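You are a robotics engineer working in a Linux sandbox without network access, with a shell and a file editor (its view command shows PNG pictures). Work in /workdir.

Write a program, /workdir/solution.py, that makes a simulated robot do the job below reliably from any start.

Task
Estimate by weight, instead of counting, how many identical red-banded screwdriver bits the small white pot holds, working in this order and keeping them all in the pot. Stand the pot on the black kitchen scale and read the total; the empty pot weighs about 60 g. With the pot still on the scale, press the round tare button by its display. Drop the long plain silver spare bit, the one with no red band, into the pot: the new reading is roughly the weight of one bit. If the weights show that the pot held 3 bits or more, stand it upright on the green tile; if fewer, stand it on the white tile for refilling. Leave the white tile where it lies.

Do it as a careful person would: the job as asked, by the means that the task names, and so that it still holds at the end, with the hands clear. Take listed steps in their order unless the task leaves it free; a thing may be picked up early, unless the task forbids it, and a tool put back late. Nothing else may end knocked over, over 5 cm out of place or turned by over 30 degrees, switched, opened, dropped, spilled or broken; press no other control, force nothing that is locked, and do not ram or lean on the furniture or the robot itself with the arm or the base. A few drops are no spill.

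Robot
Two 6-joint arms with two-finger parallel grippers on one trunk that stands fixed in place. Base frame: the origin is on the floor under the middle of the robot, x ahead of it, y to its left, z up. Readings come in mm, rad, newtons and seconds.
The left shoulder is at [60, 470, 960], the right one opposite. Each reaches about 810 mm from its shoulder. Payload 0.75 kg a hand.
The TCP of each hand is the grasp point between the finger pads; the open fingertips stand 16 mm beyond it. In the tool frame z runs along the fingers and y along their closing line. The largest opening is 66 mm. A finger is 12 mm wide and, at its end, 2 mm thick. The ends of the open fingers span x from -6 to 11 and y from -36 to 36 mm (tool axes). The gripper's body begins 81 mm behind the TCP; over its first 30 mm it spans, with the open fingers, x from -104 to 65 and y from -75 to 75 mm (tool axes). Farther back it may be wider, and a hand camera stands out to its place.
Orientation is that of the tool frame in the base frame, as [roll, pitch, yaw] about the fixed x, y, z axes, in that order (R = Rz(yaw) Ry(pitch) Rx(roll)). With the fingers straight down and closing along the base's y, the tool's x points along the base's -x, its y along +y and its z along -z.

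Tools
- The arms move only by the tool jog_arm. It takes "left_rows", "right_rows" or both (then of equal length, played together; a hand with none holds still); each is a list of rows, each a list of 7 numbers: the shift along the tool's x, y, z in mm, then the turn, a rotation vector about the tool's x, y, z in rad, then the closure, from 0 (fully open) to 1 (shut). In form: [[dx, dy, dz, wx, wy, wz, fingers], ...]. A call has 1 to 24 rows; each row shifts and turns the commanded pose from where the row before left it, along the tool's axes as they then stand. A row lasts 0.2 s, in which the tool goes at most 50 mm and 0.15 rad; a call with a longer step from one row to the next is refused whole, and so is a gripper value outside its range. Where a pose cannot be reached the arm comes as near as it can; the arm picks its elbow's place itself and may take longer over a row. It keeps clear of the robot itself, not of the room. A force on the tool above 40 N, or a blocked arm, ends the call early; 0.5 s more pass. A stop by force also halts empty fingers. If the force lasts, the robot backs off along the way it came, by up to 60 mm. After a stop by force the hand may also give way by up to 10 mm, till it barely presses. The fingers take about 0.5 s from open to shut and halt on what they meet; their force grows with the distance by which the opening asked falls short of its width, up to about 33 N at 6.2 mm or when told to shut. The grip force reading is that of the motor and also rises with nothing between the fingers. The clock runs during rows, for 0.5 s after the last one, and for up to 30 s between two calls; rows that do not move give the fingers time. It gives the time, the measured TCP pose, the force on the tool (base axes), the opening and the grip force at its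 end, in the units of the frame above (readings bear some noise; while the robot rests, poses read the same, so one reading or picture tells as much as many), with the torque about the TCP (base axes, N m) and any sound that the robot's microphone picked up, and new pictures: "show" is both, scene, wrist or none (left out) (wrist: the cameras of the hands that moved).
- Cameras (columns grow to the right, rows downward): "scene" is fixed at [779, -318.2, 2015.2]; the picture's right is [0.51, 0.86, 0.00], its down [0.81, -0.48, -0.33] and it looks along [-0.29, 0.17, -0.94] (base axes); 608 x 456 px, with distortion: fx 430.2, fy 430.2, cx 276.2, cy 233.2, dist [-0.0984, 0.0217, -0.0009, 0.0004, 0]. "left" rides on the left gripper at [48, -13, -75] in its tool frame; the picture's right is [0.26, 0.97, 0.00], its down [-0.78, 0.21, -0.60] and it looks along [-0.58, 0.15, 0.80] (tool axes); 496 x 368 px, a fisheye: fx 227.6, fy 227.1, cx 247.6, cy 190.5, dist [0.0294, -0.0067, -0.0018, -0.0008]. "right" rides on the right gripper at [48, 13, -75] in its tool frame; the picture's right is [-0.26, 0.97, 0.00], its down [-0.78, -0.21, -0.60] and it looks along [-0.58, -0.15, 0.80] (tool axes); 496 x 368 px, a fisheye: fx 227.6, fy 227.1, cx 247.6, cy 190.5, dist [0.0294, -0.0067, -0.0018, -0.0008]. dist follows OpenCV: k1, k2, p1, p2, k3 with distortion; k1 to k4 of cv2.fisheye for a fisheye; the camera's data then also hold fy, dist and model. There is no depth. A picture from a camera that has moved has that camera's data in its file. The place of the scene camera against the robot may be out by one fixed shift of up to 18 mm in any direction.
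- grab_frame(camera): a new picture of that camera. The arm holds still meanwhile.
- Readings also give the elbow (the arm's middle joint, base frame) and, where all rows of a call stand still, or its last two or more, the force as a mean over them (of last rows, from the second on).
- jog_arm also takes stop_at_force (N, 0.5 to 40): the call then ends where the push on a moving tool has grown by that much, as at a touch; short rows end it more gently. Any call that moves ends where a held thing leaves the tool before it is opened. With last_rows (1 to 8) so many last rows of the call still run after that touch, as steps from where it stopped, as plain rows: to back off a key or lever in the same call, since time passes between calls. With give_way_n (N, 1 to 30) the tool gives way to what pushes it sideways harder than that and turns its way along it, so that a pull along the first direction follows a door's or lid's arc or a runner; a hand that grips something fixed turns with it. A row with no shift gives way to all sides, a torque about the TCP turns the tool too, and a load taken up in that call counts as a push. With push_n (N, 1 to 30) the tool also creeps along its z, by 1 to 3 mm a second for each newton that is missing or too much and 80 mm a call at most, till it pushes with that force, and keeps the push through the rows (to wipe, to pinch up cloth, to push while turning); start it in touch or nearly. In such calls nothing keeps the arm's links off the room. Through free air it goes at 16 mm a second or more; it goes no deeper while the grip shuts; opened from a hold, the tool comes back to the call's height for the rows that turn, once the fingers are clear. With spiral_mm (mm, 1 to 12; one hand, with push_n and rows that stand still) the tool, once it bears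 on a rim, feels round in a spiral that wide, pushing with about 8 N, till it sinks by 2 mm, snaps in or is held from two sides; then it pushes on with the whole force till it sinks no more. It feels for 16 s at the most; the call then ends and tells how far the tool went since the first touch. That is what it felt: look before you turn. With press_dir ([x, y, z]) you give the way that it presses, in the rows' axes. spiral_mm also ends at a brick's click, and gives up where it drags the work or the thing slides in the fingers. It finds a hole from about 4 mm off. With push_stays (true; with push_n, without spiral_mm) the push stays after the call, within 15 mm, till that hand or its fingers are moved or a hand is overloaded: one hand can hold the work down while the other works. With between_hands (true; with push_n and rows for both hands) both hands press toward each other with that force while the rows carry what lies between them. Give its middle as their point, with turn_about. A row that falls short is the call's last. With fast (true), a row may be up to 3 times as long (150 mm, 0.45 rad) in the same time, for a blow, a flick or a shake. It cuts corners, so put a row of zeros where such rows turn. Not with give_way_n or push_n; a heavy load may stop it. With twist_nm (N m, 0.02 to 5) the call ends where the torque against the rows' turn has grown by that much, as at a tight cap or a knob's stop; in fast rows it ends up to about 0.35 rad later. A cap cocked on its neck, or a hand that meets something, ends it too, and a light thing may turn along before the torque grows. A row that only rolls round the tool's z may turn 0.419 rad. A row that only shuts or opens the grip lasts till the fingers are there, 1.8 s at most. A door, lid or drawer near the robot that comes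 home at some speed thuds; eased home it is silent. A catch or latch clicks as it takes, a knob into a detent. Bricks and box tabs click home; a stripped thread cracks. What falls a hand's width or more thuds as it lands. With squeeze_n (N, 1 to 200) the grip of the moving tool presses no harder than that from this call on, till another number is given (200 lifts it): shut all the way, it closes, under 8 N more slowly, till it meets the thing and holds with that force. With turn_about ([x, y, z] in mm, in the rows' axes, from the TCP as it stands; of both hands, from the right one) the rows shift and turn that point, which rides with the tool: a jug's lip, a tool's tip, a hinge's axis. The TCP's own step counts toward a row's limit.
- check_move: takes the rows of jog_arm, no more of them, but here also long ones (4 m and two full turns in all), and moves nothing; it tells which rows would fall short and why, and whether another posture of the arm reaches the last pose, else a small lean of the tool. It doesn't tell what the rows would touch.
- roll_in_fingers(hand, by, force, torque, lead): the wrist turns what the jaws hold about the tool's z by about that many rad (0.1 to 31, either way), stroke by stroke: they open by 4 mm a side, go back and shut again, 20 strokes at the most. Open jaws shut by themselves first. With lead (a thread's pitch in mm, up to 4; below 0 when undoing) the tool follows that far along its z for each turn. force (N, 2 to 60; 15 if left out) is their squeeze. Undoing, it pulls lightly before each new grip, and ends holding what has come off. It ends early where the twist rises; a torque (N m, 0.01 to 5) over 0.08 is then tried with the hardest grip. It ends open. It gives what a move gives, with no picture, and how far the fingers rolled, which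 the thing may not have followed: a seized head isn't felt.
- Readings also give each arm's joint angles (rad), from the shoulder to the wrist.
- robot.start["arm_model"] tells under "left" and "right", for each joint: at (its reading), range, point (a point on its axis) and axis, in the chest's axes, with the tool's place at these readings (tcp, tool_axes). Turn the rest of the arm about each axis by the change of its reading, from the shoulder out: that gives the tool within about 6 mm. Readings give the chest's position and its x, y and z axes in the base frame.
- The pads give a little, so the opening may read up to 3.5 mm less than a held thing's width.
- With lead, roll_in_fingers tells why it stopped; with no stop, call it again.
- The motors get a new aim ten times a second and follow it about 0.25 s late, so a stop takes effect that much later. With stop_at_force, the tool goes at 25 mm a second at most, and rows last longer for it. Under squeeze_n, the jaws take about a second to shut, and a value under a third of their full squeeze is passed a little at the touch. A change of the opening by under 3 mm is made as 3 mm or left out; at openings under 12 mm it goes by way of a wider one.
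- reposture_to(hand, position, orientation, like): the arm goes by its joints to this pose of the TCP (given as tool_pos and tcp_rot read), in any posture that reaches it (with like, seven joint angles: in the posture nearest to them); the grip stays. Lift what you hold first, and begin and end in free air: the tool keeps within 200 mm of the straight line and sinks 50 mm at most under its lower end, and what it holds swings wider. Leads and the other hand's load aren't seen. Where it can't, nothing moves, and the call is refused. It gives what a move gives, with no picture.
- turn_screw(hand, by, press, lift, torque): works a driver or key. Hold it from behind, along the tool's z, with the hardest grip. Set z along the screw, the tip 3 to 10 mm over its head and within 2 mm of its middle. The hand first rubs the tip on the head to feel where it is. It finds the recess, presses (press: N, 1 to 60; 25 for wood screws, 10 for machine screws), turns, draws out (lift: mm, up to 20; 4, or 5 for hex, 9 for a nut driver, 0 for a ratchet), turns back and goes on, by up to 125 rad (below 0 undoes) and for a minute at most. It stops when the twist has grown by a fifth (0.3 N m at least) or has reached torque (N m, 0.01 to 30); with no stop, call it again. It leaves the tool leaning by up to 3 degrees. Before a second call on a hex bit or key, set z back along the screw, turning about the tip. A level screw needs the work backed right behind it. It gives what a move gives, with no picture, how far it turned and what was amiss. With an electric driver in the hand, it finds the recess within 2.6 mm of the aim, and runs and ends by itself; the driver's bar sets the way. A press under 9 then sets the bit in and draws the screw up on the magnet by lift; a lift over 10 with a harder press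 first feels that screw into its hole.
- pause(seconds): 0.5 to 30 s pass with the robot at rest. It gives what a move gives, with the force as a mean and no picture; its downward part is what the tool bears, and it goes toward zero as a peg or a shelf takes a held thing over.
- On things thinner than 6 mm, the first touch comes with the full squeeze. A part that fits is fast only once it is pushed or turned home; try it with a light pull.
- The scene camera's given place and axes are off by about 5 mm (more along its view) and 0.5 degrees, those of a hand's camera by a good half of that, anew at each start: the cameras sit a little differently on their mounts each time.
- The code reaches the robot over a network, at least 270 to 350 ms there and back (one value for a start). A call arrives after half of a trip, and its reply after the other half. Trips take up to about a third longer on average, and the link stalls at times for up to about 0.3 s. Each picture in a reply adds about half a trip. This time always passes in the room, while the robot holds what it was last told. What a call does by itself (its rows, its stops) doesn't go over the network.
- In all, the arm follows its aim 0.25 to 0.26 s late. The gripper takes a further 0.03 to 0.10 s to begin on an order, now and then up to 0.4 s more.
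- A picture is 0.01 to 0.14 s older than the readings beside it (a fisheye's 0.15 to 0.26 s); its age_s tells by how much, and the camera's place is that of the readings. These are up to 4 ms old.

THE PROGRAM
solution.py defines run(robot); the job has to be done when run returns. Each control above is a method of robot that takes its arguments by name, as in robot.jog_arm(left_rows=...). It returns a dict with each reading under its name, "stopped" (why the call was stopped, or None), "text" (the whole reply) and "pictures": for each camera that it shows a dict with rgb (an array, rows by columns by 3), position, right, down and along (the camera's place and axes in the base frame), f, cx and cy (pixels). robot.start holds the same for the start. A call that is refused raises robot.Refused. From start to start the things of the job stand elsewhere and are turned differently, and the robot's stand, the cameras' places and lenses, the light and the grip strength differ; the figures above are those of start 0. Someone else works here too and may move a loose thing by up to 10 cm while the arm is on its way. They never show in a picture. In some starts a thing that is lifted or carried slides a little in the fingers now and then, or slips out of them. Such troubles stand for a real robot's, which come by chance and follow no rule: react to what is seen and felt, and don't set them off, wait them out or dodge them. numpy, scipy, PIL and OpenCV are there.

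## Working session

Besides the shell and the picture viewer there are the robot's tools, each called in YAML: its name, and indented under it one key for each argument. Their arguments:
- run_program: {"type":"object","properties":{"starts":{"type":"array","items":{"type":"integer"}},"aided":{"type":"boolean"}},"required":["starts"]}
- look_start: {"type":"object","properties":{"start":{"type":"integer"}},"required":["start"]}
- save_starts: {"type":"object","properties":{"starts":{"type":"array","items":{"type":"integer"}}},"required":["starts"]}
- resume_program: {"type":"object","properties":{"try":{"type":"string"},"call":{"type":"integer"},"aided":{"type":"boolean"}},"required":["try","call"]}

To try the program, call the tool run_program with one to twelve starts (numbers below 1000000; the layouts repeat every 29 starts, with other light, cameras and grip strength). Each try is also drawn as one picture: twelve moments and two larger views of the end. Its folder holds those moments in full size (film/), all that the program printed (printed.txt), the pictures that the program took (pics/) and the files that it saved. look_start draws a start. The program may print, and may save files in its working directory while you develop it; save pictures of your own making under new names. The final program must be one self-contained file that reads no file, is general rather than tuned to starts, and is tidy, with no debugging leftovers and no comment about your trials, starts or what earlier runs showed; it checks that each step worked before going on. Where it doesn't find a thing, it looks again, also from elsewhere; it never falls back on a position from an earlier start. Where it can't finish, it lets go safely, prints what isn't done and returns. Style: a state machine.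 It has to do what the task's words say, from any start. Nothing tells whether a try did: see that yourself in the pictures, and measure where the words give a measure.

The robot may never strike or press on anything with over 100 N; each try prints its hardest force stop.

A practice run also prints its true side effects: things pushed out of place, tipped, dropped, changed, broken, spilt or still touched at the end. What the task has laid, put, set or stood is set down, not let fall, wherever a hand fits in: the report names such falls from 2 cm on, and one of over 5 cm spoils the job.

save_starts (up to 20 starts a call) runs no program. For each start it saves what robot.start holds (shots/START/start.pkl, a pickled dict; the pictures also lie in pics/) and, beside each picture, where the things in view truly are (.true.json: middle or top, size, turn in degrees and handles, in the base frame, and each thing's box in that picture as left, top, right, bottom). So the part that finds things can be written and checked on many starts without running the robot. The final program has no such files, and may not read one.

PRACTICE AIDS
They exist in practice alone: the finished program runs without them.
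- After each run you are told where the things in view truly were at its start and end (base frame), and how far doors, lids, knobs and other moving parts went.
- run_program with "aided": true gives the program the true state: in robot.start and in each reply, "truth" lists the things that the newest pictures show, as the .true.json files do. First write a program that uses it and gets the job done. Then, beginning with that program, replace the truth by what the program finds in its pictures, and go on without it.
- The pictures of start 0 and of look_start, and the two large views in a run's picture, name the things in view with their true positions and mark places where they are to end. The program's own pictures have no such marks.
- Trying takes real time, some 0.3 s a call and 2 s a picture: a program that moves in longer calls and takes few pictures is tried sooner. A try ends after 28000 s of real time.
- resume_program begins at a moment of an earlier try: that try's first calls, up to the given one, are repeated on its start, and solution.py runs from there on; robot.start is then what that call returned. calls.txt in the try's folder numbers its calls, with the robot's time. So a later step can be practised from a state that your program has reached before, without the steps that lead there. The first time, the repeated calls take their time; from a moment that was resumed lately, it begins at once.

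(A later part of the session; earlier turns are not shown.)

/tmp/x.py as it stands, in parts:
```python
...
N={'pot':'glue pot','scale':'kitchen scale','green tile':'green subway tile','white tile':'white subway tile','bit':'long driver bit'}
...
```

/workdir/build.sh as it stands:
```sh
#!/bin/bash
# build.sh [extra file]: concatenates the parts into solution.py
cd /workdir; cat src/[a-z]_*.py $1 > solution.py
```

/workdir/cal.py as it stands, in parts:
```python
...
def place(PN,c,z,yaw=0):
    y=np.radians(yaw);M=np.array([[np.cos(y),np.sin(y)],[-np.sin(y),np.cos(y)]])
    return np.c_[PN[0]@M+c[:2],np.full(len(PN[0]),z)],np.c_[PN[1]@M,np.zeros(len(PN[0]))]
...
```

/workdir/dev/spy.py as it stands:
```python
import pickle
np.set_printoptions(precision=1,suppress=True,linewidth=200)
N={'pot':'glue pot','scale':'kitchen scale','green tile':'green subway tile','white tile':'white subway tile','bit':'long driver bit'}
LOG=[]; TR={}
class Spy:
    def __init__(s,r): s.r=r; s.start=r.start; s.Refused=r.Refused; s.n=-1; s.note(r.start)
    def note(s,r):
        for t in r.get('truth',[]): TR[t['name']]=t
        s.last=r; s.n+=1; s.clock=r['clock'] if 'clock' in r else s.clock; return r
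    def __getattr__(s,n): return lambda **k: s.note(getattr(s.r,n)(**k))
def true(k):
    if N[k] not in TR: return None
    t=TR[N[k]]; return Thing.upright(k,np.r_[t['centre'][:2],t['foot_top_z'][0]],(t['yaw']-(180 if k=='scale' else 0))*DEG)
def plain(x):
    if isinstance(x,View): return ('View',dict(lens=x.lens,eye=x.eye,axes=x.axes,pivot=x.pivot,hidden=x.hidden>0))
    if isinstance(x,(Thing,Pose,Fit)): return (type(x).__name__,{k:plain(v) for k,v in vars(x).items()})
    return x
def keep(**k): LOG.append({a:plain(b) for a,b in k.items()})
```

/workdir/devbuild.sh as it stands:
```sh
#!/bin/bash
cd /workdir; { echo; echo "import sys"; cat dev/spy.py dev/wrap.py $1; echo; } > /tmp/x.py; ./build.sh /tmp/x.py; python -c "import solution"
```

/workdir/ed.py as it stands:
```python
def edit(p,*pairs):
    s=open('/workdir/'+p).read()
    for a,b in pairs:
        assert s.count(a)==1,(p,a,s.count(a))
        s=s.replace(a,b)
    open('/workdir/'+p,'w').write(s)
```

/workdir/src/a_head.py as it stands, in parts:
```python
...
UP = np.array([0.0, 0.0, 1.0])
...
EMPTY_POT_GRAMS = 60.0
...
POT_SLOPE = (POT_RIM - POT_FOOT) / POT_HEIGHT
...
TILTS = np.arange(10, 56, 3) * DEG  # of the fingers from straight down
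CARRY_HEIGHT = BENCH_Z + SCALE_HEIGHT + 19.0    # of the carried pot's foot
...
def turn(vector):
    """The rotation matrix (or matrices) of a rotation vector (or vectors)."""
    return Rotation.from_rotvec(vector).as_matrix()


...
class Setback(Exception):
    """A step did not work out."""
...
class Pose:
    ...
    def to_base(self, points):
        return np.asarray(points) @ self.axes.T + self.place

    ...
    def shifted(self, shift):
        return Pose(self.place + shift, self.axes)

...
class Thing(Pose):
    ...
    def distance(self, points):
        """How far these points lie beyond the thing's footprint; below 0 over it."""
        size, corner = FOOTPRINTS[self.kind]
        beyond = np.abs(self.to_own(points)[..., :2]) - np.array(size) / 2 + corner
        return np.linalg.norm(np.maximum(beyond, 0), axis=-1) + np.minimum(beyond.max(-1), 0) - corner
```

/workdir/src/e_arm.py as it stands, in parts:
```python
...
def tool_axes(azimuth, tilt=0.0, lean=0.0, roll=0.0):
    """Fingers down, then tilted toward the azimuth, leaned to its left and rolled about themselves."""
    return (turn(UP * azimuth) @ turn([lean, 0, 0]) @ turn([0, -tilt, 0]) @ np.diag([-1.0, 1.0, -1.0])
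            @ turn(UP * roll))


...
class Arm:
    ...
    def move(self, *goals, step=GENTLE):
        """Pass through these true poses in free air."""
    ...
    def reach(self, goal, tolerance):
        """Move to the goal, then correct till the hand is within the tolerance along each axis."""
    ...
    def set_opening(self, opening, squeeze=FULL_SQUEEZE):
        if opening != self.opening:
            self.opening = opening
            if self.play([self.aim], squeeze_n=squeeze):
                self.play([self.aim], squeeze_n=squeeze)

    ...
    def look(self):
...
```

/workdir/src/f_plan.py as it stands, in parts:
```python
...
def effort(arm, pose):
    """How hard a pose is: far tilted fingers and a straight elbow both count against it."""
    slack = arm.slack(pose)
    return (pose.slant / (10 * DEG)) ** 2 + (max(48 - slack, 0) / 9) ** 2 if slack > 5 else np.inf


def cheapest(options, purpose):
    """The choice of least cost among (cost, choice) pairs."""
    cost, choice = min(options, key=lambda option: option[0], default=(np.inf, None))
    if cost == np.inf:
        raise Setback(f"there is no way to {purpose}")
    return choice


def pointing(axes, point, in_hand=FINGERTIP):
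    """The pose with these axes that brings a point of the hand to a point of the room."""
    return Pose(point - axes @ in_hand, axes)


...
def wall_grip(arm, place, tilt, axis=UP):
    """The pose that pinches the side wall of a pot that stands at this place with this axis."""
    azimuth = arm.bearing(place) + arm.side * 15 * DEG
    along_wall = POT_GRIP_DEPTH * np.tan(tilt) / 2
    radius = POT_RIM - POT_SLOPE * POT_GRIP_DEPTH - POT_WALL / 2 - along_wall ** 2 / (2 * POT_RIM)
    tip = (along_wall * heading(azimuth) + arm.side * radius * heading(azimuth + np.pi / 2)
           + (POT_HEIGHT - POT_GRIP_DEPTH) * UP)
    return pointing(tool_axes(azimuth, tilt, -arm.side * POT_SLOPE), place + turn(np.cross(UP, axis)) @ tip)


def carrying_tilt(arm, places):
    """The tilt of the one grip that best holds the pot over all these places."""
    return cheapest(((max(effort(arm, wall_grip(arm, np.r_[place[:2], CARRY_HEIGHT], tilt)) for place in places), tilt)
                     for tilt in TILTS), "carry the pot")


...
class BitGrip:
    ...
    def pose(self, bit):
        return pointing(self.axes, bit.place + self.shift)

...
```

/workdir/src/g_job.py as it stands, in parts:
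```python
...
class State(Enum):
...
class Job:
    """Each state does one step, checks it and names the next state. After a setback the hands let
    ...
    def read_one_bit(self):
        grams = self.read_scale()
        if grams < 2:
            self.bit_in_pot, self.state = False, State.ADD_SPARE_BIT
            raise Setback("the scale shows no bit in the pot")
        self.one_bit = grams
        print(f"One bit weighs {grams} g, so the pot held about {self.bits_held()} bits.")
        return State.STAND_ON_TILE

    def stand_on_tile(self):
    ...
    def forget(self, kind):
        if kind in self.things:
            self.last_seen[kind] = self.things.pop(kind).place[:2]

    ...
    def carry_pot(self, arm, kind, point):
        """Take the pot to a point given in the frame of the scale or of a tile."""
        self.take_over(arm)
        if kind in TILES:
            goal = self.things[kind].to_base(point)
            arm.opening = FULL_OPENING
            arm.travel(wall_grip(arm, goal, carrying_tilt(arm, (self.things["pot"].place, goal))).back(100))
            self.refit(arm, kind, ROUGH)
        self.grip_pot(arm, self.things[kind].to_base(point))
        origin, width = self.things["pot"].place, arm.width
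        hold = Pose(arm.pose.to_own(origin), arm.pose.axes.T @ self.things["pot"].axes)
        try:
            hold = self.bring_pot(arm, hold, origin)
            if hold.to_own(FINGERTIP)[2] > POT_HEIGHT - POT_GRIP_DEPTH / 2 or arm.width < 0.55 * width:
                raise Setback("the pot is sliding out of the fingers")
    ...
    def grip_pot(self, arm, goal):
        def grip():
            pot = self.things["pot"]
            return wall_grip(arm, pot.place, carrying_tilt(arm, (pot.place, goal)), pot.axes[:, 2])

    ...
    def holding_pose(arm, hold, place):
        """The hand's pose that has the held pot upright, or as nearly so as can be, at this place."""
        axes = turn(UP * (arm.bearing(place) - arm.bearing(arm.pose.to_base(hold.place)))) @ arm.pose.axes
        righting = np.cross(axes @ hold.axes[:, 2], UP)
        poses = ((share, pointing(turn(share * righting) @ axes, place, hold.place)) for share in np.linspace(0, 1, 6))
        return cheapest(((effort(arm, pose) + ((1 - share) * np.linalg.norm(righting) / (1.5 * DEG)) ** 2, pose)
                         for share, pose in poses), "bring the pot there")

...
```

```bash
cd /workdir && grep -n -B12 -A6 "sliding out" runs/025_start18/detail.txt | cut -c1-210; printf 'def HOOK(robot): globals()["ENOUGH_BITS"]=9\n' > dev/h_white.py; ./devbuild.sh dev/h_white.py
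```

```text
10-      #8 r move [ 646.  -219.6  944. ] err [ 1.2 -1.5  0.2] el 1.15 tilt 37 F 21 w 42.0
11-  FIT 4 grip_pot pot sup 0.95 0.89 step [1.  0.3 0.2] cam [-0.2  1.2 -0. ] true [-1.2 -1.4  0. ] tilt 0
12-      #10 r move [ 672.6 -205.4  906. ] err [ 0.  -1.3 -2. ] el 1.00 tilt 37 F 25 w 42.0
13-  FIT 5 grip_pot pot sup 0.83 0.78 step [ 0.8 -0.6  0.8] cam [-0.4  1.4 -0. ] true [-0.4 -1.9  0.8] tilt 0
14-      #13 r move [ 672.8 -206.3  940.4] err [ 1.5  0.5 -3.9] el 0.92 tilt 37 F 10 w 2.0
15-  FIT 6 bring_pot pot sup 0.97 0.75 step [  1.1  -2.1 -19.8] cam [-7.2  2.6  0.3] true [-2.  -6.9  8.4] tilt 6
16-      #15 r move [ 671.5 -205.6  960.8] err [ 1.7 -0.1 -2.9] el 0.72 tilt 33 F 34 w 2.0
17-      #16 r move [ 671.5 -205.1  933.3] err [1.1 0.2 4.4] el 0.79 tilt 33 F 30 w 2.0
18-      #17 r lower_to_touch [ 671.5 -205.1  927.3] err [0.4 0.2 5. ] el 0.81 tilt 33 F 29 w 2.0
19-      #18 r lower_to_touch [ 671.5 -205.1  924.3] err [-0.4  0.2  0.1] el 0.83 tilt 33 F 21 w 2.0
20-      #19 r lower_to_touch [ 671.5 -205.1  921.3] err [0.  0.5 2.9] el 0.83 tilt 33 F 28 w 1.9
21-      #20 r lower_to_touch [ 671.5 -205.1  918.3] err [0.4 0.9 5.6] el 0.83 tilt 33 F 7 w 1.9
22:[46] Setback while trying to stand the pot on the scale: the pot is sliding out of the fingers.
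23-      #24 r move [ 631.7 -219.5  990. ] err [ 1.5 -1.7  0.1] el 1.02 tilt 33 F 26 w 55.9
24-      #25 r move [ 299.9 -540.2 1120.1] err [-0.9  2.2 -0.9] el 1.73 tilt 0 F 15 w 65.9
25-      #26 r move [ 625.9 -290.3 1029. ] err [-0.9 -1.2  1.2] el 1.04 tilt 31 F 22 w 65.9
26-  SEARCH 7 hand pot [ 691.4 -238.8  860.7] [ 695. -236.  860.]
27-      #28 r move [ 622.3 -233.7  978.3] err [ 0.8 -1.6  1. ] el 1.26 tilt 37 F 14 w 65.9
28-  FIT 8 grip_pot pot sup 1.00 1.00 step [ 1.4  1.1 -1. ] cam [-0.6  1.3 -0. ] true [-2.2 -1.7 -0.3] tilt 0
```

run_program:
  starts: [18,25,38,41]
  aided: true

```text
start 18: the program ran to its end; ended at 229 s after 117 calls; force stops 0; side effects: none; picture: runs/026_start18/film.png
truly, at the start (base frame, mm): glue pot middle [695.0, -235.0, 885.0], turned 65.0 degrees; kitchen scale pan top [620.0, -67.0, 878.0], turned 180.0 degrees; kitchen scale tare button middle [565.0, 37.0, 879.0], slid to -0.0 (shut 0.0, open 2.0); long driver bit middle [507.0, -321.0, 863.0], turned -78.0 degrees; green subway tile middle [629.0, 195.0, 864.0], turned 120.0 degrees; white subway tile middle [657.0, -491.0, 864.0], turned 95.0 degrees; driver bit middle [683.0, -235.0, 873.0], turned 65.0 degrees; driver bit middle [693.0, -239.0, 873.0], turned 65.0 degrees; kitchen scale middle [620.0, -49.0, 869.0], turned 180.0 degrees; driver bit middle [703.0, -244.0, 873.0], turned 65.0 degrees
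truly, at the end (base frame, mm): glue pot middle [660.0, -491.0, 893.0], turned 37.0 degrees; kitchen scale pan top [620.0, -67.0, 878.0], turned 180.0 degrees; kitchen scale tare button middle [565.0, 37.0, 879.0], slid to -0.0 (shut 0.0, open 2.0); long driver bit middle [656.0, -487.0, 887.0], turned 159.0 degrees; green subway tile middle [629.0, 195.0, 864.0], turned 120.0 degrees; white subway tile middle [657.0, -491.0, 864.0], turned 95.0 degrees; patched panel middle [620.0, 430.0, 869.0], turned -90.0 degrees; driver bit middle [651.0, -487.0, 881.0], turned 39.0 degrees; driver bit middle [658.0, -496.0, 881.0], turned 34.0 degrees; driver bit middle [665.0, -505.0, 881.0], turned 37.0 degrees
truly, parts that move: kitchen scale tare button slides from 0 (shut) to 2 (open) mm: -0 at the start, -0 to 2 on the way, -0 at the end; trim bench middle drawer slides from 0 (shut) to 360 (open) mm: 0 at the start, 0 to 0 on the way, 0 at the end; trim bench right drawer slides from 0 (shut) to 360 (open) mm: 0 at the start, 0 to 0 on the way, 0 at the end; trim bench left drawer slides from 0 (shut) to 360 (open) mm: 0 at the start, 0 to 0 on the way, 0 at the end
[77] The pot with its bits weighs 126 g.
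[174] One bit weighs 11 g, so the pot held about 6 bits.
[223] The pot stands on the white tile.
[229] Done.

start 25: the program ran to its end; ended at 236 s after 120 calls; force stops 0; side effects: none; picture: runs/026_start25/film.png
truly, at the start (base frame, mm): glue pot middle [658.0, -293.0, 885.0], turned -123.0 degrees; kitchen scale pan top [620.0, -74.0, 878.0], turned 180.0 degrees; kitchen scale tare button middle [565.0, 30.0, 879.0], slid to -0.0 (shut 0.0, open 2.0); long driver bit middle [540.0, -340.0, 863.0], turned -78.0 degrees; green subway tile middle [602.0, 209.0, 864.0], turned -174.0 degrees; white subway tile middle [611.0, -599.0, 864.0], turned -111.0 degrees; kitchen scale middle [620.0, -56.0, 869.0], turned 180.0 degrees
truly, at the end (base frame, mm): glue pot middle [613.0, -602.0, 893.0], turned -154.0 degrees; kitchen scale pan top [620.0, -74.0, 878.0], turned 180.0 degrees; kitchen scale tare button middle [565.0, 30.0, 879.0], slid to -0.0 (shut 0.0, open 2.0); long driver bit middle [615.0, -608.0, 887.0], turned 176.0 degrees; green subway tile middle [602.0, 209.0, 864.0], turned -174.0 degrees; white subway tile middle [611.0, -599.0, 864.0], turned -111.0 degrees; driver bit middle [604.0, -583.0, 875.0], turned -156.0 degrees; driver bit middle [610.0, -590.0, 875.0], turned -155.0 degrees; driver bit middle [616.0, -600.0, 881.0], turned -154.0 degrees; driver bit middle [620.0, -609.0, 881.0], turned -153.0 degrees; patched panel middle [620.0, 430.0, 869.0], turned -90.0 degrees
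truly, parts that move: kitchen scale tare button slides from 0 (shut) to 2 (open) mm: -0 at the start, -0 to 2 on the way, -0 at the end; trim bench middle drawer slides from 0 (shut) to 360 (open) mm: 0 at the start, 0 to 0 on the way, 0 at the end; trim bench right drawer slides from 0 (shut) to 360 (open) mm: 0 at the start, 0 to 0 on the way, 0 at the end; trim bench left drawer slides from 0 (shut) to 360 (open) mm: 0 at the start, 0 to 0 on the way, 0 at the end
[72] The pot with its bits weighs 126 g.
[181] One bit weighs 11 g, so the pot held about 6 bits.
[230] The pot stands on the white tile.
[236] Done.

start 38: the program ran to its end; ended at 215 s after 110 calls; force stops 0; side effects: none; picture: runs/026_start38/film.png
truly, at the start (base frame, mm): glue pot middle [681.0, -244.0, 885.0], turned 2.0 degrees; kitchen scale pan top [620.0, -98.0, 878.0], turned 180.0 degrees; kitchen scale tare button middle [565.0, 6.0, 879.0], slid to -0.0 (shut 0.0, open 2.0); long driver bit middle [522.0, -278.0, 863.0], turned 26.0 degrees; green subway tile middle [665.0, 279.0, 864.0], turned 59.0 degrees; white subway tile middle [621.0, -547.0, 864.0], turned 156.0 degrees; kitchen scale middle [620.0, -80.0, 869.0], turned 180.0 degrees
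truly, at the end (base frame, mm): glue pot middle [623.0, -546.0, 893.0], turned -20.0 degrees; kitchen scale pan top [620.0, -98.0, 878.0], turned 180.0 degrees; kitchen scale tare button middle [565.0, 6.0, 879.0], slid to -0.0 (shut 0.0, open 2.0); long driver bit middle [625.0, -552.0, 880.0], turned -23.0 degrees; green subway tile middle [665.0, 279.0, 864.0], turned 59.0 degrees; white subway tile middle [621.0, -547.0, 864.0], turned 156.0 degrees; driver bit middle [612.0, -550.0, 875.0], turned -24.0 degrees; driver bit middle [613.0, -558.0, 875.0], turned -24.0 degrees; driver bit middle [616.0, -543.0, 875.0], turned -23.0 degrees; driver bit middle [619.0, -537.0, 875.0], turned -22.0 degrees; driver bit middle [623.0, -531.0, 875.0], turned -22.0 degrees; patched panel middle [620.0, 530.0, 869.0], turned -90.0 degrees; driver bit middle [631.0, -526.0, 875.0], turned -22.0 degrees
truly, parts that move: kitchen scale tare button slides from 0 (shut) to 2 (open) mm: -0 at the start, -0 to 2 on the way, -0 at the end; trim bench middle drawer slides from 0 (shut) to 360 (open) mm: 0 at the start, 0 to 0 on the way, 0 at the end; trim bench right drawer slides from 0 (shut) to 360 (open) mm: 0 at the start, 0 to 0 on the way, 0 at the end
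[69] The pot with its bits weighs 126 g.
[158] One bit weighs 11 g, so the pot held about 6 bits.
[209] The pot stands on the white tile.
[215] Done.

start 41: the program ran to its end; ended at 220 s after 114 calls; force stops 0; side effects: none; picture: runs/026_start41/film.png
truly, at the start (base frame, mm): glue pot middle [689.0, -262.0, 885.0], turned -107.0 degrees; kitchen scale pan top [620.0, -93.0, 878.0], turned 180.0 degrees; kitchen scale tare button middle [565.0, 11.0, 879.0], slid to -0.0 (shut 0.0, open 2.0); long driver bit middle [523.0, -393.0, 863.0], turned -161.0 degrees; green subway tile middle [655.0, 327.0, 864.0], turned -22.0 degrees; white subway tile middle [656.0, -419.0, 864.0], turned 24.0 degrees; driver bit middle [680.0, -255.0, 873.0], turned -107.0 degrees; kitchen scale middle [620.0, -75.0, 869.0], turned 180.0 degrees; driver bit middle [690.0, -258.0, 873.0], turned -107.0 degrees; driver bit middle [701.0, -261.0, 873.0], turned -107.0 degrees
truly, at the end (base frame, mm): glue pot middle [661.0, -420.0, 893.0], turned -128.0 degrees; kitchen scale pan top [620.0, -93.0, 878.0], turned 180.0 degrees; kitchen scale tare button middle [565.0, 11.0, 879.0], slid to -0.0 (shut 0.0, open 2.0); long driver bit middle [669.0, -418.0, 883.0], turned 161.0 degrees; green subway tile middle [655.0, 327.0, 864.0], turned -22.0 degrees; white subway tile middle [656.0, -419.0, 864.0], turned 24.0 degrees; patched panel middle [620.0, 580.0, 869.0], turned -90.0 degrees; driver bit middle [653.0, -409.0, 880.0], turned -131.0 degrees
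truly, parts that move: kitchen scale tare button slides from 0 (shut) to 2 (open) mm: -0 at the start, -0 to 2 on the way, -0 at the end; trim bench middle drawer slides from 0 (shut) to 360 (open) mm: 0 at the start, 0 to 0 on the way, 0 at the end; trim bench right drawer slides from 0 (shut) to 360 (open) mm: 0 at the start, 0 to 0 on the way, 0 at the end
[70] The pot with its bits weighs 126 g.
[166] One bit weighs 11 g, so the pot held about 6 bits.
[214] The pot stands on the white tile.
[220] Done.
```

```bash
cd /workdir && cat src/d_display.py && python - <<'EOF'
from ed import edit
edit('src/g_job.py',
('''            raise Setback("the scale shows no bit in the pot")
''','''            raise Setback("the scale shows no bit in the pot")
        if grams > 0.7 * EMPTY_POT_GRAMS:
            self.forget("pot")
            raise Setback(f"{grams} g cannot be the weight of one bit")
'''))
EOF
cat > dev/h_drop.py <<'EOF'
def HOOK(robot):
    ob=Job.bring_pot; st=dict(n=0)
    seed=int(robot.start['right_tool_pos'][0]*10)
    def bp(j,arm,hold,place):
        st['n']+=1
        if st['n']==2:
            a=arm.pose.to_base(hold.place); sc=j.things['scale']
            want=[4,14,24,-8][seed%4]
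            pts=np.linspace(a,place,60); p=pts[np.argmin(abs(sc.distance(pts)-want))]
            arm.reach(j.holding_pose(arm,hold,np.r_[p[:2],CARRY_HEIGHT]),(4.,4.,6.))
            arm.set_opening(20.0); arm.look(); print('DROP',want,TR.get(N['pot'],{}).get('centre'),TR.get(N['pot'],{}).get('tilt'))
            arm.move(arm.pose.shifted(12*UP)); arm.set_opening(0.0); print('W',arm.width)
        return ob(j,arm,hold,place)
    Job.bring_pot=bp
    ort=Job.read_total
    def rt(j): ort(j); return State.DONE
    Job.read_total=rt
EOF
./devbuild.sh dev/h_drop.py
```

```text
# ---------------------------------------------------------------------------------------------
# Reading the display

# The display's type, at 18 cells to the em: ten cells to a digit, five to a space.
GLYPHS = np.array([[" .+#".index(cell) / 3 for cell in row] for row in (
    "  .+##+.     .##+     +####+    +####.       +##.  +######+   .+###+  .########.  +####+    +###+.             ",
    " .######.   +###+    +######+  +######+     +###.  +######+  .######. .########. +##++##+  +######.            ",
    " +#+  +#+  +#++#+   .##+  +## .##+  +##    .####.  +#+       +#+  +#+       +##  ##+  +## .##+  +#+            ",
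    " ##.  .##  +. +#+    ++   +## ...   +##    +#.##.  ##.       ##.            ##.  ##.  .## .##.  .##   .+#+..+. ",
    ".##.  .##     +#+         +##       +#+   .#+ ##.  ##++++.  .## ...        +#+   +#+  +#+ .##   .##. .##+.+##+ ",
    ".##.  .##.    +#+        +##.    .+##+   .## .##.  #######+ .##+####.     .##.    +####+  .##.  +##. +#+   ##+ ",
    ".##.  .##.    +#+       +##+     .###.   +#. .##.  ##+..### .###..###     ##+    .######.  +##+####. ##.   +#+ ",
    ".##.  .##.    +#+      +##.       ..##+ .#+  .##.       .##..##.  .##.   .##    .##.  +##   +###+##. ##    .#+ ",
    ".##.  .##     +#+     +##.          .##.+########+       ##..##.  .##.   +#+    .##   .##.      .##  ##.   +#+ ",
    " ##+  +##     +#+    +##.     .##   .##.+#########.++   .##. ##+  .##.  .##+    +##   .##. .+   +##  ##.   +#+ ",
    " +##.+##.  ...##+.. .###+++++ .##+..###      .##.  ###..###  +##+.###   .##.    .##+  +##  ##+.+##.  +##. .##+ ",
    "  +####+   ########..########. +######.      .##.  .######.   +#####.   .##.     +######.  .#####+    +###+##+ ",
    "   .++.    .+++++++..++++++++   .++++.        ++    .+++.      .++.     .++       .+++.     .+++.      ... +#+ ",
    "                                                                                                           +#. ",
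    "                                                                                                     .##. +##  ",
    "                                                                                                      +####+.  ",
    "                                                                                                        ..     ",
)], np.float32)
INK_STEP = 0.4                      # mm a pixel of the display's redrawn picture


def display_ink(view, fit):
    """The display seen square on, 1 for ink and 0 for none, and the size of a camera pixel in it."""
    along, down = np.meshgrid(np.arange(-29.0, 29.1, INK_STEP), np.arange(-11.4, 11.5, INK_STEP))
    pixels = fit.project(view, DISPLAY_MIDDLE + np.stack([-along, down, 0 * along], -1))
    if view.sample(view.hidden, pixels).mean() > 0.1:
        return None, None
    grey = view.sample(view.rgb.mean(2), pixels)
    disc = cv2.getStructuringElement(cv2.MORPH_ELLIPSE, (17, 17))
    ink = np.maximum(cv2.GaussianBlur(cv2.morphologyEx(grey, cv2.MORPH_CLOSE, disc), (0, 0), 1.5) - grey, 0)
    darkest = cv2.GaussianBlur(cv2.dilate(ink, disc), (0, 0), 3)
    jacobian = [np.diff(pixels, axis=axis).mean((0, 1)) for axis in (1, 0)]
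    return ink / np.maximum(darkest, 0.5 * ink.max() + 1e-6), np.linalg.norm(np.linalg.inv(jacobian), axis=0)


def match_number(ink, count, blur):
    """The number with so many digits that fits the ink best: how well the whole text fits, by
    how much its least certain digit wins, and the number."""
    cells = 10 * count + 16
    cell = min(21.5 / 18, 51.5 / cells) / INK_STEP
    ink = np.pad(ink, 12)
    left, top = ink.shape[1] / 2 - cell * cells / 2, ink.shape[0] / 2 - 8.2 * cell
    drawn, digits, margins = np.zeros_like(ink), "", []
    for slot in range(count + 1):
        shapes = [GLYPHS[:13, 10 * d:10 * d + 10] for d in range(10)] if slot < count else [GLYPHS[:, 100:]]
        x, y = int(round(left + cell * (10 * slot + 5 * (slot == count)))), int(round(top))
        shapes = [cv2.GaussianBlur(cv2.resize(shape, None, fx=cell, fy=cell), (0, 0), blur[0], sigmaY=blur[1])
                  for shape in shapes]
        height, width = shapes[0].shape
        window = ink[y - 4:y + height + 4, x - 5:x + width + 5]
        fits = np.array([cv2.matchTemplate(window, shape, cv2.TM_CCOEFF_NORMED) for shape in shapes])
        best, row, column = np.unravel_index(fits.argmax(), fits.shape)
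        drawn[y - 4 + row:, x - 5 + column:][:height, :width] += shapes[best]
        if slot < count:
            second, first = np.sort(fits.max((1, 2)))[-2:]
            digits += str(best)
            margins.append((1 - second) / (1.02 - first))
    return np.corrcoef(drawn[15:-15, 18:-18].ravel(), ink[15:-15, 18:-18].ravel())[0, 1], min(margins), int(digits)


def read_display(view, fit):
    """The grams that the display shows, or None if they cannot be read for sure."""
    ink, pixel = display_ink(view, fit)
    if ink is None:
        return None
    likeness, margin, grams = max(match_number(ink, count, blur * pixel)
                                  for count in (1, 2, 3) for blur in (0.5, 0.9, 1.3))
    return grams if likeness > 0.75 and margin > 1.5 else None
```

run_program:
  starts: [20,25,26,28,19]
  aided: true

```text
start 20: the program ran to its end; ended at 130 s after 64 calls; force stops 0; side effects: none; picture: runs/027_start20/film.png
truly, at the start (base frame, mm): glue pot middle [635.0, -289.0, 885.0], turned -147.0 degrees; kitchen scale pan top [620.0, -80.0, 878.0], turned 180.0 degrees; kitchen scale tare button middle [565.0, 24.0, 879.0], slid to -0.0 (shut 0.0, open 2.0); long driver bit middle [536.0, -330.0, 863.0], turned 69.0 degrees; green subway tile middle [539.0, 170.0, 864.0], turned -84.0 degrees; white subway tile middle [627.0, -443.0, 864.0], turned -157.0 degrees; kitchen scale middle [620.0, -62.0, 869.0], turned 180.0 degrees
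truly, at the end (base frame, mm): glue pot middle [610.0, -85.0, 903.0], turned -130.0 degrees; kitchen scale pan top [620.0, -80.0, 878.0], turned 180.0 degrees; kitchen scale tare button middle [565.0, 24.0, 879.0], slid to -0.0 (shut 0.0, open 2.0); long driver bit middle [536.0, -330.0, 863.0], turned 69.0 degrees; green subway tile middle [539.0, 170.0, 864.0], turned -84.0 degrees; white subway tile middle [627.0, -443.0, 864.0], turned -157.0 degrees; patched panel middle [620.0, 430.0, 869.0], turned -90.0 degrees
truly, parts that move: kitchen scale tare button slides from 0 (shut) to 2 (open) mm: -0 at the start, -0 to -0 on the way, -0 at the end; trim bench middle drawer slides from 0 (shut) to 360 (open) mm: 0 at the start, 0 to 0 on the way, 0 at the end; trim bench right drawer slides from 0 (shut) to 360 (open) mm: 0 at the start, 0 to 0 on the way, 0 at the end
[36] DROP 14 [620.0, -187.0, 900.0] 13
[40] W 0.0
[42] Setback while trying to stand the pot on the scale: the pot slipped out of the fingers.
[123] The pot with its bits weighs 126 g.
[130] Done.

start 25: the program ran to its end; ended at 119 s after 61 calls; force stops 0; side effects: none; picture: runs/027_start25/film.png
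truly, at the start (base frame, mm): glue pot middle [658.0, -293.0, 885.0], turned -123.0 degrees; kitchen scale pan top [620.0, -74.0, 878.0], turned 180.0 degrees; kitchen scale tare button middle [565.0, 30.0, 879.0], slid to -0.0 (shut 0.0, open 2.0); long driver bit middle [540.0, -340.0, 863.0], turned -78.0 degrees; green subway tile middle [602.0, 209.0, 864.0], turned -174.0 degrees; white subway tile middle [611.0, -599.0, 864.0], turned -111.0 degrees; kitchen scale middle [620.0, -56.0, 869.0], turned 180.0 degrees
truly, at the end (base frame, mm): glue pot middle [612.0, -80.0, 903.0], turned -103.0 degrees; kitchen scale pan top [620.0, -74.0, 878.0], turned 180.0 degrees; kitchen scale tare button middle [565.0, 30.0, 879.0], slid to -0.0 (shut 0.0, open 2.0); long driver bit middle [540.0, -340.0, 863.0], turned -78.0 degrees; green subway tile middle [602.0, 209.0, 864.0], turned -174.0 degrees; white subway tile middle [611.0, -599.0, 864.0], turned -111.0 degrees; patched panel middle [620.0, 430.0, 869.0], turned -90.0 degrees
truly, parts that move: kitchen scale tare button slides from 0 (shut) to 2 (open) mm: -0 at the start, -0 to -0 on the way, -0 at the end; trim bench middle drawer slides from 0 (shut) to 360 (open) mm: 0 at the start, 0 to 0 on the way, 0 at the end; trim bench right drawer slides from 0 (shut) to 360 (open) mm: 0 at the start, 0 to 0 on the way, 0 at the end; trim bench left drawer slides from 0 (shut) to 360 (open) mm: 0 at the start, 0 to 0 on the way, 0 at the end
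[35] DROP -8 [630.0, -157.0, 903.0] 0
[39] W 0.0
[41] Setback while trying to stand the pot on the scale: the pot slipped out of the fingers.
[112] The pot with its bits weighs 126 g.
[119] Done.

start 26: the program ran to its end; ended at 142 s after 77 calls; force stops 7, the hardest at 40 N; side effects: none; picture: runs/027_start26/film.png
truly, at the start (base frame, mm): glue pot middle [725.0, -239.0, 885.0], turned 76.0 degrees; kitchen scale pan top [620.0, -81.0, 878.0], turned 180.0 degrees; kitchen scale tare button middle [565.0, 23.0, 879.0], slid to -0.0 (shut 0.0, open 2.0); long driver bit middle [593.0, -293.0, 863.0], turned -134.0 degrees; green subway tile middle [685.0, 153.0, 864.0], turned -1.0 degrees; white subway tile middle [562.0, -403.0, 864.0], turned -178.0 degrees; kitchen scale middle [620.0, -63.0, 869.0], turned 180.0 degrees
truly, at the end (base frame, mm): glue pot middle [611.0, -77.0, 903.0], turned 104.0 degrees; kitchen scale pan top [620.0, -81.0, 878.0], turned 180.0 degrees; kitchen scale tare button middle [565.0, 23.0, 879.0], slid to -0.0 (shut 0.0, open 2.0); long driver bit middle [593.0, -293.0, 863.0], turned -134.0 degrees; green subway tile middle [685.0, 153.0, 864.0], turned -1.0 degrees; white subway tile middle [562.0, -403.0, 864.0], turned -178.0 degrees; patched panel middle [620.0, 430.0, 869.0], turned -90.0 degrees
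truly, parts that move: kitchen scale tare button slides from 0 (shut) to 2 (open) mm: -0 at the start, -0 to -0 on the way, -0 at the end; trim bench middle drawer slides from 0 (shut) to 360 (open) mm: 0 at the start, 0 to 0 on the way, 0 at the end; trim bench right drawer slides from 0 (shut) to 360 (open) mm: 0 at the start, 0 to 0 on the way, 0 at the end; trim bench left drawer slides from 0 (shut) to 360 (open) mm: 0 at the start, 0 to 0 on the way, 0 at the end
[36] DROP 14 [682.0, -181.0, 902.0] 12
[39] W 0.0
[42] Setback while trying to stand the pot on the scale: the pot slipped out of the fingers.
[79] STOP right stopped in row 4 (right hand): the force on the tool passed its limit at 40 N (the readings are from after the stop); the commanded pose is now the measured one el 0.55 w 2.9 [-5.9, -3.7, -10.2]
[81] STOP right stopped in row 3 (right hand): the force on the tool passed its limit at 40 N (the readings are from after the stop); the commanded pose is now the measured one el 0.57 w 2.9 [17.1, 9.2, -1.9]
[84] STOP right stopped in row 7 (right hand): the force on the tool passed its limit at 40 N (the readings are from after the stop); the commanded pose is now the measured one el 0.57 w 2.9 [-8.6, -5.7, -10.0]
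[87] STOP right stopped in row 3 (right hand): the force on the tool passed its limit at 40 N (the readings are from after the stop); the commanded pose is now the measured one el 0.59 w 2.9 [6.9, 4.4, -5.7]
[94] STOP right stopped in row 3 (right hand): the force on the tool passed its limit at 40 N (the readings are from after the stop); the commanded pose is now the measured one el 0.61 w 2.9 [4.4, 2.1, -7.5]
[97] STOP right stopped in row 3 (right hand): the force on the tool passed its limit at 40 N (the readings are from after the stop); the commanded pose is now the measured one el 0.63 w 2.9 [-6.2, -5.5, -10.1]
[106] STOP right stopped in row 3 (right hand): the force on the tool passed its limit at 40 N (the readings are from after the stop); the commanded pose is now the measured one el 0.72 w 41.8 [20.2, 15.2, -2.0]
[135] The pot with its bits weighs 126 g.
[142] Done.

start 28: the program ran to its end; ended at 118 s after 60 calls; force stops 0; side effects: none; picture: runs/027_start28/film.png
truly, at the start (base frame, mm): glue pot middle [694.0, -270.0, 885.0], turned -29.0 degrees; kitchen scale pan top [620.0, -74.0, 878.0], turned -180.0 degrees; kitchen scale tare button middle [565.0, 30.0, 879.0], slid to -0.0 (shut 0.0, open 2.0); long driver bit middle [574.0, -315.0, 863.0], turned -86.0 degrees; green subway tile middle [621.0, 153.0, 864.0], turned 21.0 degrees; white subway tile middle [613.0, -421.0, 864.0], turned 9.0 degrees; kitchen scale middle [620.0, -56.0, 869.0], turned -180.0 degrees; driver bit middle [685.0, -277.0, 873.0], turned -29.0 degrees; driver bit middle [690.0, -268.0, 873.0], turned -29.0 degrees; driver bit middle [695.0, -258.0, 873.0], turned -29.0 degrees
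truly, at the end (base frame, mm): glue pot middle [609.0, -72.0, 903.0], turned -14.0 degrees; kitchen scale pan top [620.0, -74.0, 878.0], turned -180.0 degrees; kitchen scale tare button middle [565.0, 30.0, 879.0], slid to -0.0 (shut 0.0, open 2.0); long driver bit middle [574.0, -315.0, 863.0], turned -86.0 degrees; green subway tile middle [621.0, 153.0, 864.0], turned 21.0 degrees; white subway tile middle [613.0, -421.0, 864.0], turned 9.0 degrees; patched panel middle [620.0, 430.0, 869.0], turned -90.0 degrees
truly, parts that move: kitchen scale tare button slides from 0 (shut) to 2 (open) mm: -0 at the start, -0 to -0 on the way, -0 at the end; trim bench middle drawer slides from 0 (shut) to 360 (open) mm: 0 at the start, 0 to 0 on the way, 0 at the end; trim bench right drawer slides from 0 (shut) to 360 (open) mm: 0 at the start, 0 to 0 on the way, 0 at the end
[32] DROP 24 [657.0, -188.0, 899.0] 14
[36] W 0.0
[39] Setback while trying to stand the pot on the scale: the pot slipped out of the fingers.
[110] The pot with its bits weighs 126 g.
[117] Done.

start 19: the program ran to its end; ended at 340 s after 161 calls; force stops 0; side effects: bit tipped; bit tipped; bit tipped; bit tipped; bit tipped; picture: runs/027_start19/film.png
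truly, at the start (base frame, mm): glue pot middle [580.0, -207.0, 885.0], turned 149.0 degrees; kitchen scale pan top [620.0, -48.0, 878.0], turned 180.0 degrees; kitchen scale tare button middle [565.0, 56.0, 879.0], slid to -0.0 (shut 0.0, open 2.0); long driver bit middle [556.0, -362.0, 863.0], turned 151.0 degrees; green subway tile middle [665.0, 163.0, 864.0], turned -16.0 degrees; white subway tile middle [607.0, -559.0, 864.0], turned 148.0 degrees; driver bit middle [578.0, -219.0, 873.0], turned 149.0 degrees; driver bit middle [584.0, -209.0, 873.0], turned 149.0 degrees; driver bit middle [590.0, -200.0, 873.0], turned 149.0 degrees; kitchen scale middle [620.0, -30.0, 869.0], turned 180.0 degrees
truly, at the end (base frame, mm): glue pot middle [591.0, -159.0, 897.0], turned 141.0 degrees; kitchen scale pan top [620.0, -48.0, 878.0], turned -180.0 degrees; kitchen scale tare button middle [565.0, 56.0, 879.0], slid to -0.0 (shut 0.0, open 2.0); long driver bit middle [556.0, -362.0, 863.0], turned 151.0 degrees; green subway tile middle [665.0, 163.0, 864.0], turned -16.0 degrees; white subway tile middle [607.0, -559.0, 864.0], turned 148.0 degrees; patched panel middle [620.0, 480.0, 869.0], turned -90.0 degrees
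truly, parts that move: kitchen scale tare button slides from 0 (shut) to 2 (open) mm: -0 at the start, -0 to -0 on the way, -0 at the end; trim bench middle drawer slides from 0 (shut) to 360 (open) mm: 0 at the start, 0 to 0 on the way, 0 at the end; trim bench right drawer slides from 0 (shut) to 360 (open) mm: 0 at the start, 0 to 0 on the way, 0 at the end
[37] DROP 24 [577.0, -163.0, 898.0] 16
[41] W 0.0
[44] Setback while trying to stand the pot on the scale: the pot slipped out of the fingers.
[92] Setback while trying to stand the pot on the scale: there is no way to bring the pot there.
[140] Setback while trying to stand the pot on the scale: there is no way to bring the pot there.
[187] Setback while trying to stand the pot on the scale: there is no way to bring the pot there.
[236] Setback while trying to stand the pot on the scale: there is no way to bring the pot there.
[284] Setback while trying to stand the pot on the scale: there is no way to bring the pot there.
[332] Setback while trying to stand the pot on the scale: there is no way to bring the pot there.
[340] Not done: stand the pot on the scale; read the total weight; tare the scale; drop the spare bit into the pot; read the weight of one bit; stand the pot on its tile.
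```

```bash
cd /workdir && sed -n '/slipped out/,/\[140\]/p' runs/027_start19/detail.txt | cut -c1-190 | head -40; sed -n '/slipped out/,$p' runs/027_start26/detail.txt | grep -v STOP| cut -c1-190 | head -24
```

```text
[44] Setback while trying to stand the pot on the scale: the pot slipped out of the fingers.
      #22 r move [536.8 -32.  990. ] err [-2.2 -1.  -0.1] el 1.03 tilt 39 F 28 w 14.1
      #23 r move [ 299.8 -540.  1120. ] err [ 1.2  1.9 -0.6] el 1.72 tilt 0 F 14 w 66.1
      #24 r move [ 549.5 -235.8 1045.9] err [-1.8  1.5  1.4] el 0.94 tilt 16 F 15 w 66.1
  SEARCH 7 hand pot None [ 571. -167.  853.]
      #26 r move [ 547.7 -234.3 1047.3] err [ 0.1  0.2 -0. ] el 0.94 tilt 16 F 16 w 66.1
      #27 r move [ 299.8 -540.  1120. ] err [-2.4  2.   2.6] el 1.72 tilt 0 F 14 w 66.1
  SEARCH 8 scene pot [ 572.7 -173.5  860. ] [ 571. -167.  853.]
      #29 r move [ 501.5 -183.2  974.4] err [ 0.4 -0.5  1.4] el 1.75 tilt 40 F 15 w 66.1
  FIT 9 grip_pot pot sup 0.30 1.00 step [0.8 9.2 6.1] cam [-0.3  0.5 -0.1] true [ 2.5  2.8 13.2] tilt 20
  FIT 10 grip_pot pot sup 0.99 1.00 step [-1.6 15.3 12.8] cam [0. 0. 0.] slant 20 true [ 0.1  8.9 19.8] tilt 20
      #31 r move [ 520.1 -164.1  963.1] err [ 0.8 -0.9  0.6] el 1.64 tilt 40 F 17 w 42.2
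  FIT 11 grip_pot pot sup 0.96 0.93 step [-0.   0.  -0.4] cam [-0.1 -0.   0. ] slant 20 true [ 0.1  8.9 19.4] tilt 20
      #33 r move [ 543.8 -144.   926.1] err [ 0.1 -1.7 -1.4] el 1.56 tilt 40 F 14 w 42.2
  FIT 12 grip_pot pot sup 0.94 0.87 step [ 0.2 -0.3 -0. ] cam [-0.3  0.  -0. ] slant 20 true [ 0.3  8.6 19.4] tilt 20
      #36 r move [ 545.9 -127.6  942.5] err [ 0.6 -1.1 -3.6] el 1.24 tilt 29 F 22 w 3.0
  FIT 13 bring_pot pot sup 0.74 0.59 step [ 1.   3.8 -0.1] cam [ 7.4  6.5 -3.4] true [-3.7  1.2  4. ] tilt 12
      #38 r move [ 543.3 -132.8  942.5] err [ 1.4 -1.  -4.2] el 1.23 tilt 26 F 9 w 3.0
      #39 r move [ 543.6 -132.8  927.1] err [ 1.5 -0.2 -1. ] el 1.25 tilt 26 F 11 w 3.0
      #40 r lower_to_touch [ 543.6 -132.8  921.1] err [2.8 1.1 4.6] el 1.26 tilt 27 F 14 w 3.0
      #41 r lower_to_touch [ 543.6 -132.8  918.1] err [3.3 1.9 7.7] el 1.26 tilt 27 F 8 w 3.0
[92] Setback while trying to stand the pot on the scale: there is no way to bring the pot there.
      #45 r move [ 520.3 -148.7  990. ] err [ 1.5 -0.1 -0.5] el 1.32 tilt 28 F 22 w 55.9
      #46 r move [ 299.8 -540.  1120. ] err [0.2 0.7 0.4] el 1.72 tilt 0 F 14 w 66.1
      #47 r move [ 527.9 -166.7 1043.6] err [1.6 0.4 1.3] el 0.90 tilt 19 F 28 w 66.1
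  SEARCH 14 hand pot None [ 576. -165.  852.]
      #49 r move [ 529.5 -166.3 1044.9] err [-0.2  0.2  2.7] el 0.89 tilt 19 F 27 w 66.1
      #50 r move [ 299.8 -540.  1120. ] err [-1.   0.7  1. ] el 1.72 tilt 0 F 13 w 66.1
  SEARCH 15 scene pot [ 576.8 -171.3  860. ] [ 576. -165.  852.]
      #52 r move [ 505.6 -181.   974.3] err [-2.4 -2.  -0.9] el 1.74 tilt 40 F 15 w 66.1
  FIT 16 grip_pot pot sup 0.28 0.98 step [0.7 9.7 6.6] cam [-0.5  0.8 -0.1] true [ 1.5  3.4 14.6] tilt 21
  FIT 17 grip_pot pot sup 0.97 0.98 step [-1.1 15.9 13.7] cam [0. 0. 0.] slant 21 true [-0.3  9.6 21.7] tilt 21
      #54 r move [ 524.7 -162.1  964.4] err [-0.8 -1.1  0.3] el 1.63 tilt 40 F 17 w 42.2
  FIT 18 grip_pot pot sup 0.96 0.92 step [ 0.2  0.1 -0.4] cam [-0.1 -0.  -0. ] slant 21 true [-0.1  9.6 21.3] tilt 21
      #56 r move [ 548.5 -142.   927.3] err [-0.1 -0.1  0.7] el 1.53 tilt 40 F 16 w 42.2
  FIT 19 grip_pot pot sup 0.90 0.88 step [ 0.  -0.  -0.1] cam [-0.1 -0.1 -0. ] slant 21 true [-0.1  9.6 21.2] tilt 21
      #59 r move [ 550.3 -122.6  943.8] err [ 0.3  0.7 -0.6] el 1.19 tilt 30 F 23 w 3.0
  FIT 20 bring_pot pot sup 0.71 0.62 step [ 0.5  5.6 -0.7] cam [ 9.8  6.4 -4.4] true [-4.3  2.   4.7] tilt 13
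      #61 r move [ 547.5 -130.1  944.2] err [ 2.5 -1.  -4.3] el 1.21 tilt 27 F 24 w 2.7
      #62 r move [ 547.9 -129.9  929.5] err [ 0.6 -0.8 -1.3] el 1.24 tilt 27 F 8 w 2.7
[42] Setback while trying to stand the pot on the scale: the pot slipped out of the fingers.
      #23 r move [570.5 -94.3 990. ] err [-0.3  0.8  0.1] el 1.13 tilt 40 F 19 w 14.0
      #24 r move [ 300.  -540.  1119.9] err [-2.   1.9 -1.6] el 1.73 tilt 0 F 15 w 65.9
      #25 r move [ 650.9 -310.8 1024.2] err [ 2.1 -2.2  2.2] el 0.96 tilt 34 F 27 w 65.9
  SEARCH 7 hand pot None [ 684. -204.  856.]
      #27 r move [ 653.  -313.  1026.4] err [1.5 0.6 2.5] el 0.95 tilt 34 F 29 w 65.9
      #28 r move [ 300.  -540.  1119.9] err [ 0.7 -1.4 -1.9] el 1.72 tilt 0 F 16 w 65.9
  SEARCH 8 scene pot [ 690.5 -218.5  860.2] [ 684. -204.  856.]
      #30 r move [ 621.3 -215.4  977.8] err [-0.2  1.2  2.6] el 1.21 tilt 38 F 23 w 65.9
  FIT 9 grip_pot pot sup 0.37 1.00 step [-0.3  6.3  8. ] cam [-0.3  1.  -0.1] true [ 6.2 -8.2 12.2] tilt 18
  FIT 10 grip_pot pot sup 0.99 1.00 step [-1.3 10.2 13.8] cam [0. 0. 0.] slant 18 true [ 5.2 -4.4 18. ] tilt 18
      #32 r move [ 641.2 -204.1  966.4] err [-4.2  1.6 -0.4] el 1.09 tilt 37 F 27 w 42.1
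  FIT 11 grip_pot pot sup 1.00 0.92 step [-0.4  0.   0.5] cam [-0.2 -0.  -0. ] slant 18 true [ 4.8 -4.3 18.5] tilt 18
      #34 r move [ 665.8 -189.2  928.8] err [0.3 1.6 2.1] el 0.94 tilt 38 F 18 w 42.1
  FIT 12 grip_pot pot sup 0.97 0.87 step [ 0.9 -0.7  0.2] cam [-0.6  0.1 -0. ] slant 18 true [ 5.7 -5.1 18.8] tilt 18
      #37 r move [ 667.8 -173.6  946.2] err [-1.2  1.6 -4.2] el 0.52 tilt 32 F 23 w 2.9
  FIT 13 bring_pot pot sup 0.73 0.64 step [-0.6  8.2 -0.7] cam [ 9.6  7.1 -3.8] slant 4 true [-2.7 -6.2  0.8] tilt 10
      #47 r move [582.6 -65.5 943.9] err [-2.2  0.9 -0.7] el 0.60 tilt 27 F 16 w 2.9
  FIT 14 bring_pot pot sup 0.81 0.63 step [ 0.2 -0.  -0.6] cam [-0.1  0.5 -0.1] slant 2 true [  3.1 -10.2   5.6] tilt 3
  FIT 15 carry_pot scale sup 1.00 0.35 step [-0.5  0.3  2.4] cam [-0.3  0.2 -0. ] true [ 2.1 -8.5  1. ] tilt 0
      #50 r move [582.4 -65.2 935.9] err [-1.3  2.8 -5.1] el 0.60 tilt 27 F 27 w 2.9
      #55 r lower_to_touch [582.4 -65.2 929.9] err [0.4 0.5 0.8] el 0.63 tilt 27 F 34 w 2.9
      #56 r lower_to_touch [582.4 -65.2 926.9] err [2.2 2.  3.3] el 0.65 tilt 28 F 34 w 2.9
      #57 r lower_to_touch [582.4 -65.2 923.9] err [2.1 2.1 6.3] el 0.65 tilt 28 F 35 w 2.9
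```

View /workdir/runs/027_start19/film.png

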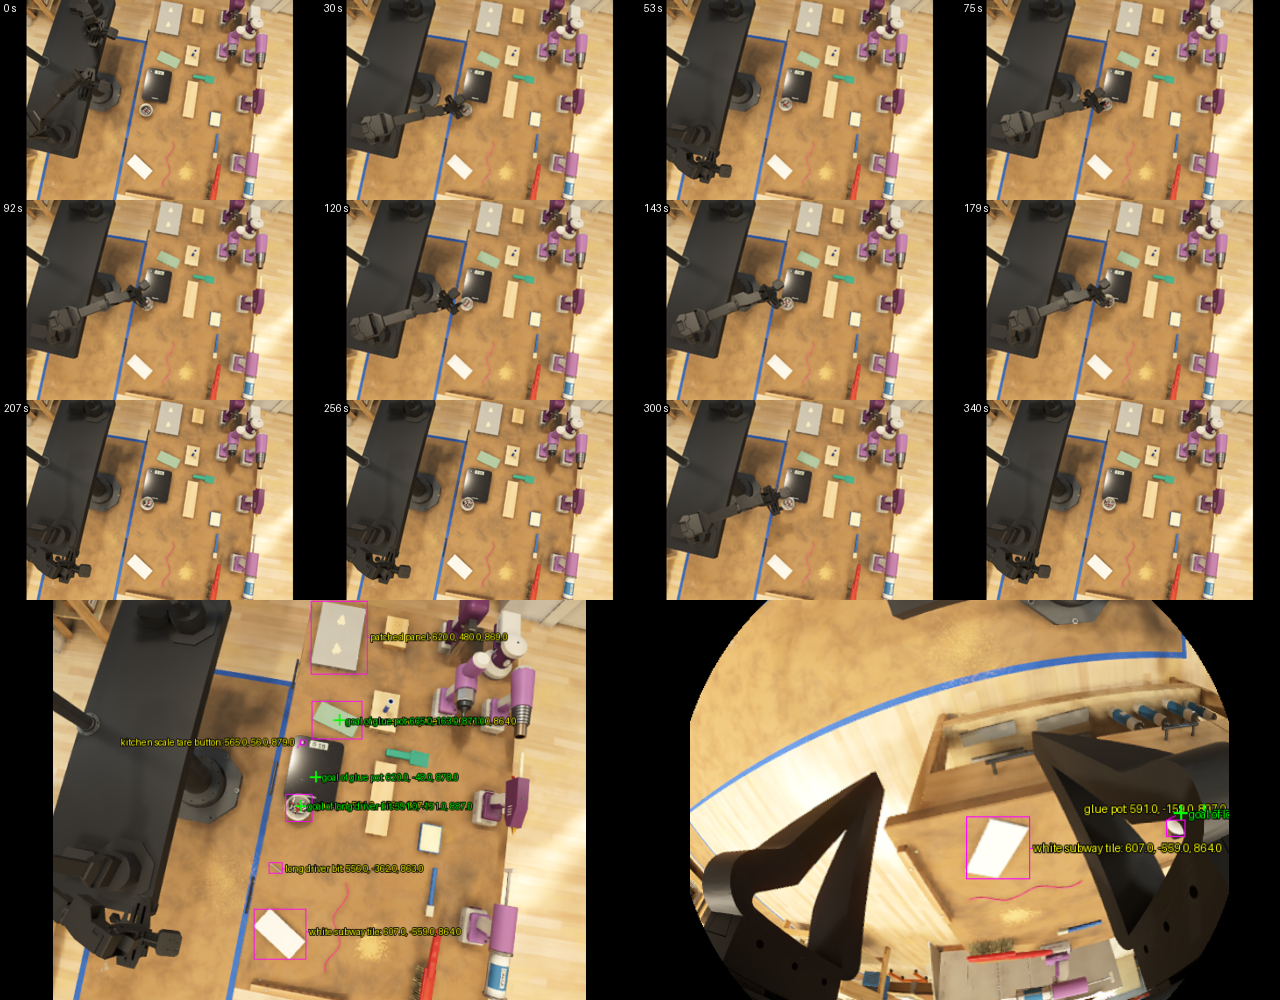

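```bash
cd /workdir && python - <<'EOF'
from ed import edit
edit('src/f_plan.py',
('''    return pointing(tool_axes(azimuth, tilt, -arm.side * POT_SLOPE), place + turn(np.cross(UP, axis)) @ tip)


def carrying_tilt(arm, places):
    """The tilt of the one grip that best holds the pot over all these places."""
    return cheapest(((max(effort(arm, wall_grip(arm, np.r_[place[:2], CARRY_HEIGHT], tilt)) for place in places), tilt)
                     for tilt in TILTS), "carry the pot")
''','''    lean = turn(np.cross(UP, axis))
    return pointing(lean @ tool_axes(azimuth, tilt, -arm.side * POT_SLOPE), place + lean @ tip)


def carrying_tilt(arm, pot, goal):
    """The tilt of the one grip that best takes the pot, lifts it and holds it over the goal."""
    def hardness(tilt):
        lifted = [wall_grip(arm, np.r_[place[:2], CARRY_HEIGHT], tilt) for place in (pot.place, goal)]
        return max(effort(arm, pose) for pose in [wall_grip(arm, pot.place, tilt, pot.axes[:, 2]), *lifted])

    return cheapest(((hardness(tilt), tilt) for tilt in TILTS), "carry the pot")
'''))
edit('src/g_job.py',
('carrying_tilt(arm, (self.things["pot"].place, goal))','carrying_tilt(arm, self.things["pot"], goal)'),
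('carrying_tilt(arm, (pot.place, goal))','carrying_tilt(arm, pot, goal)'))
EOF
./devbuild.sh dev/h_drop.py
```

```text
(no output)
```

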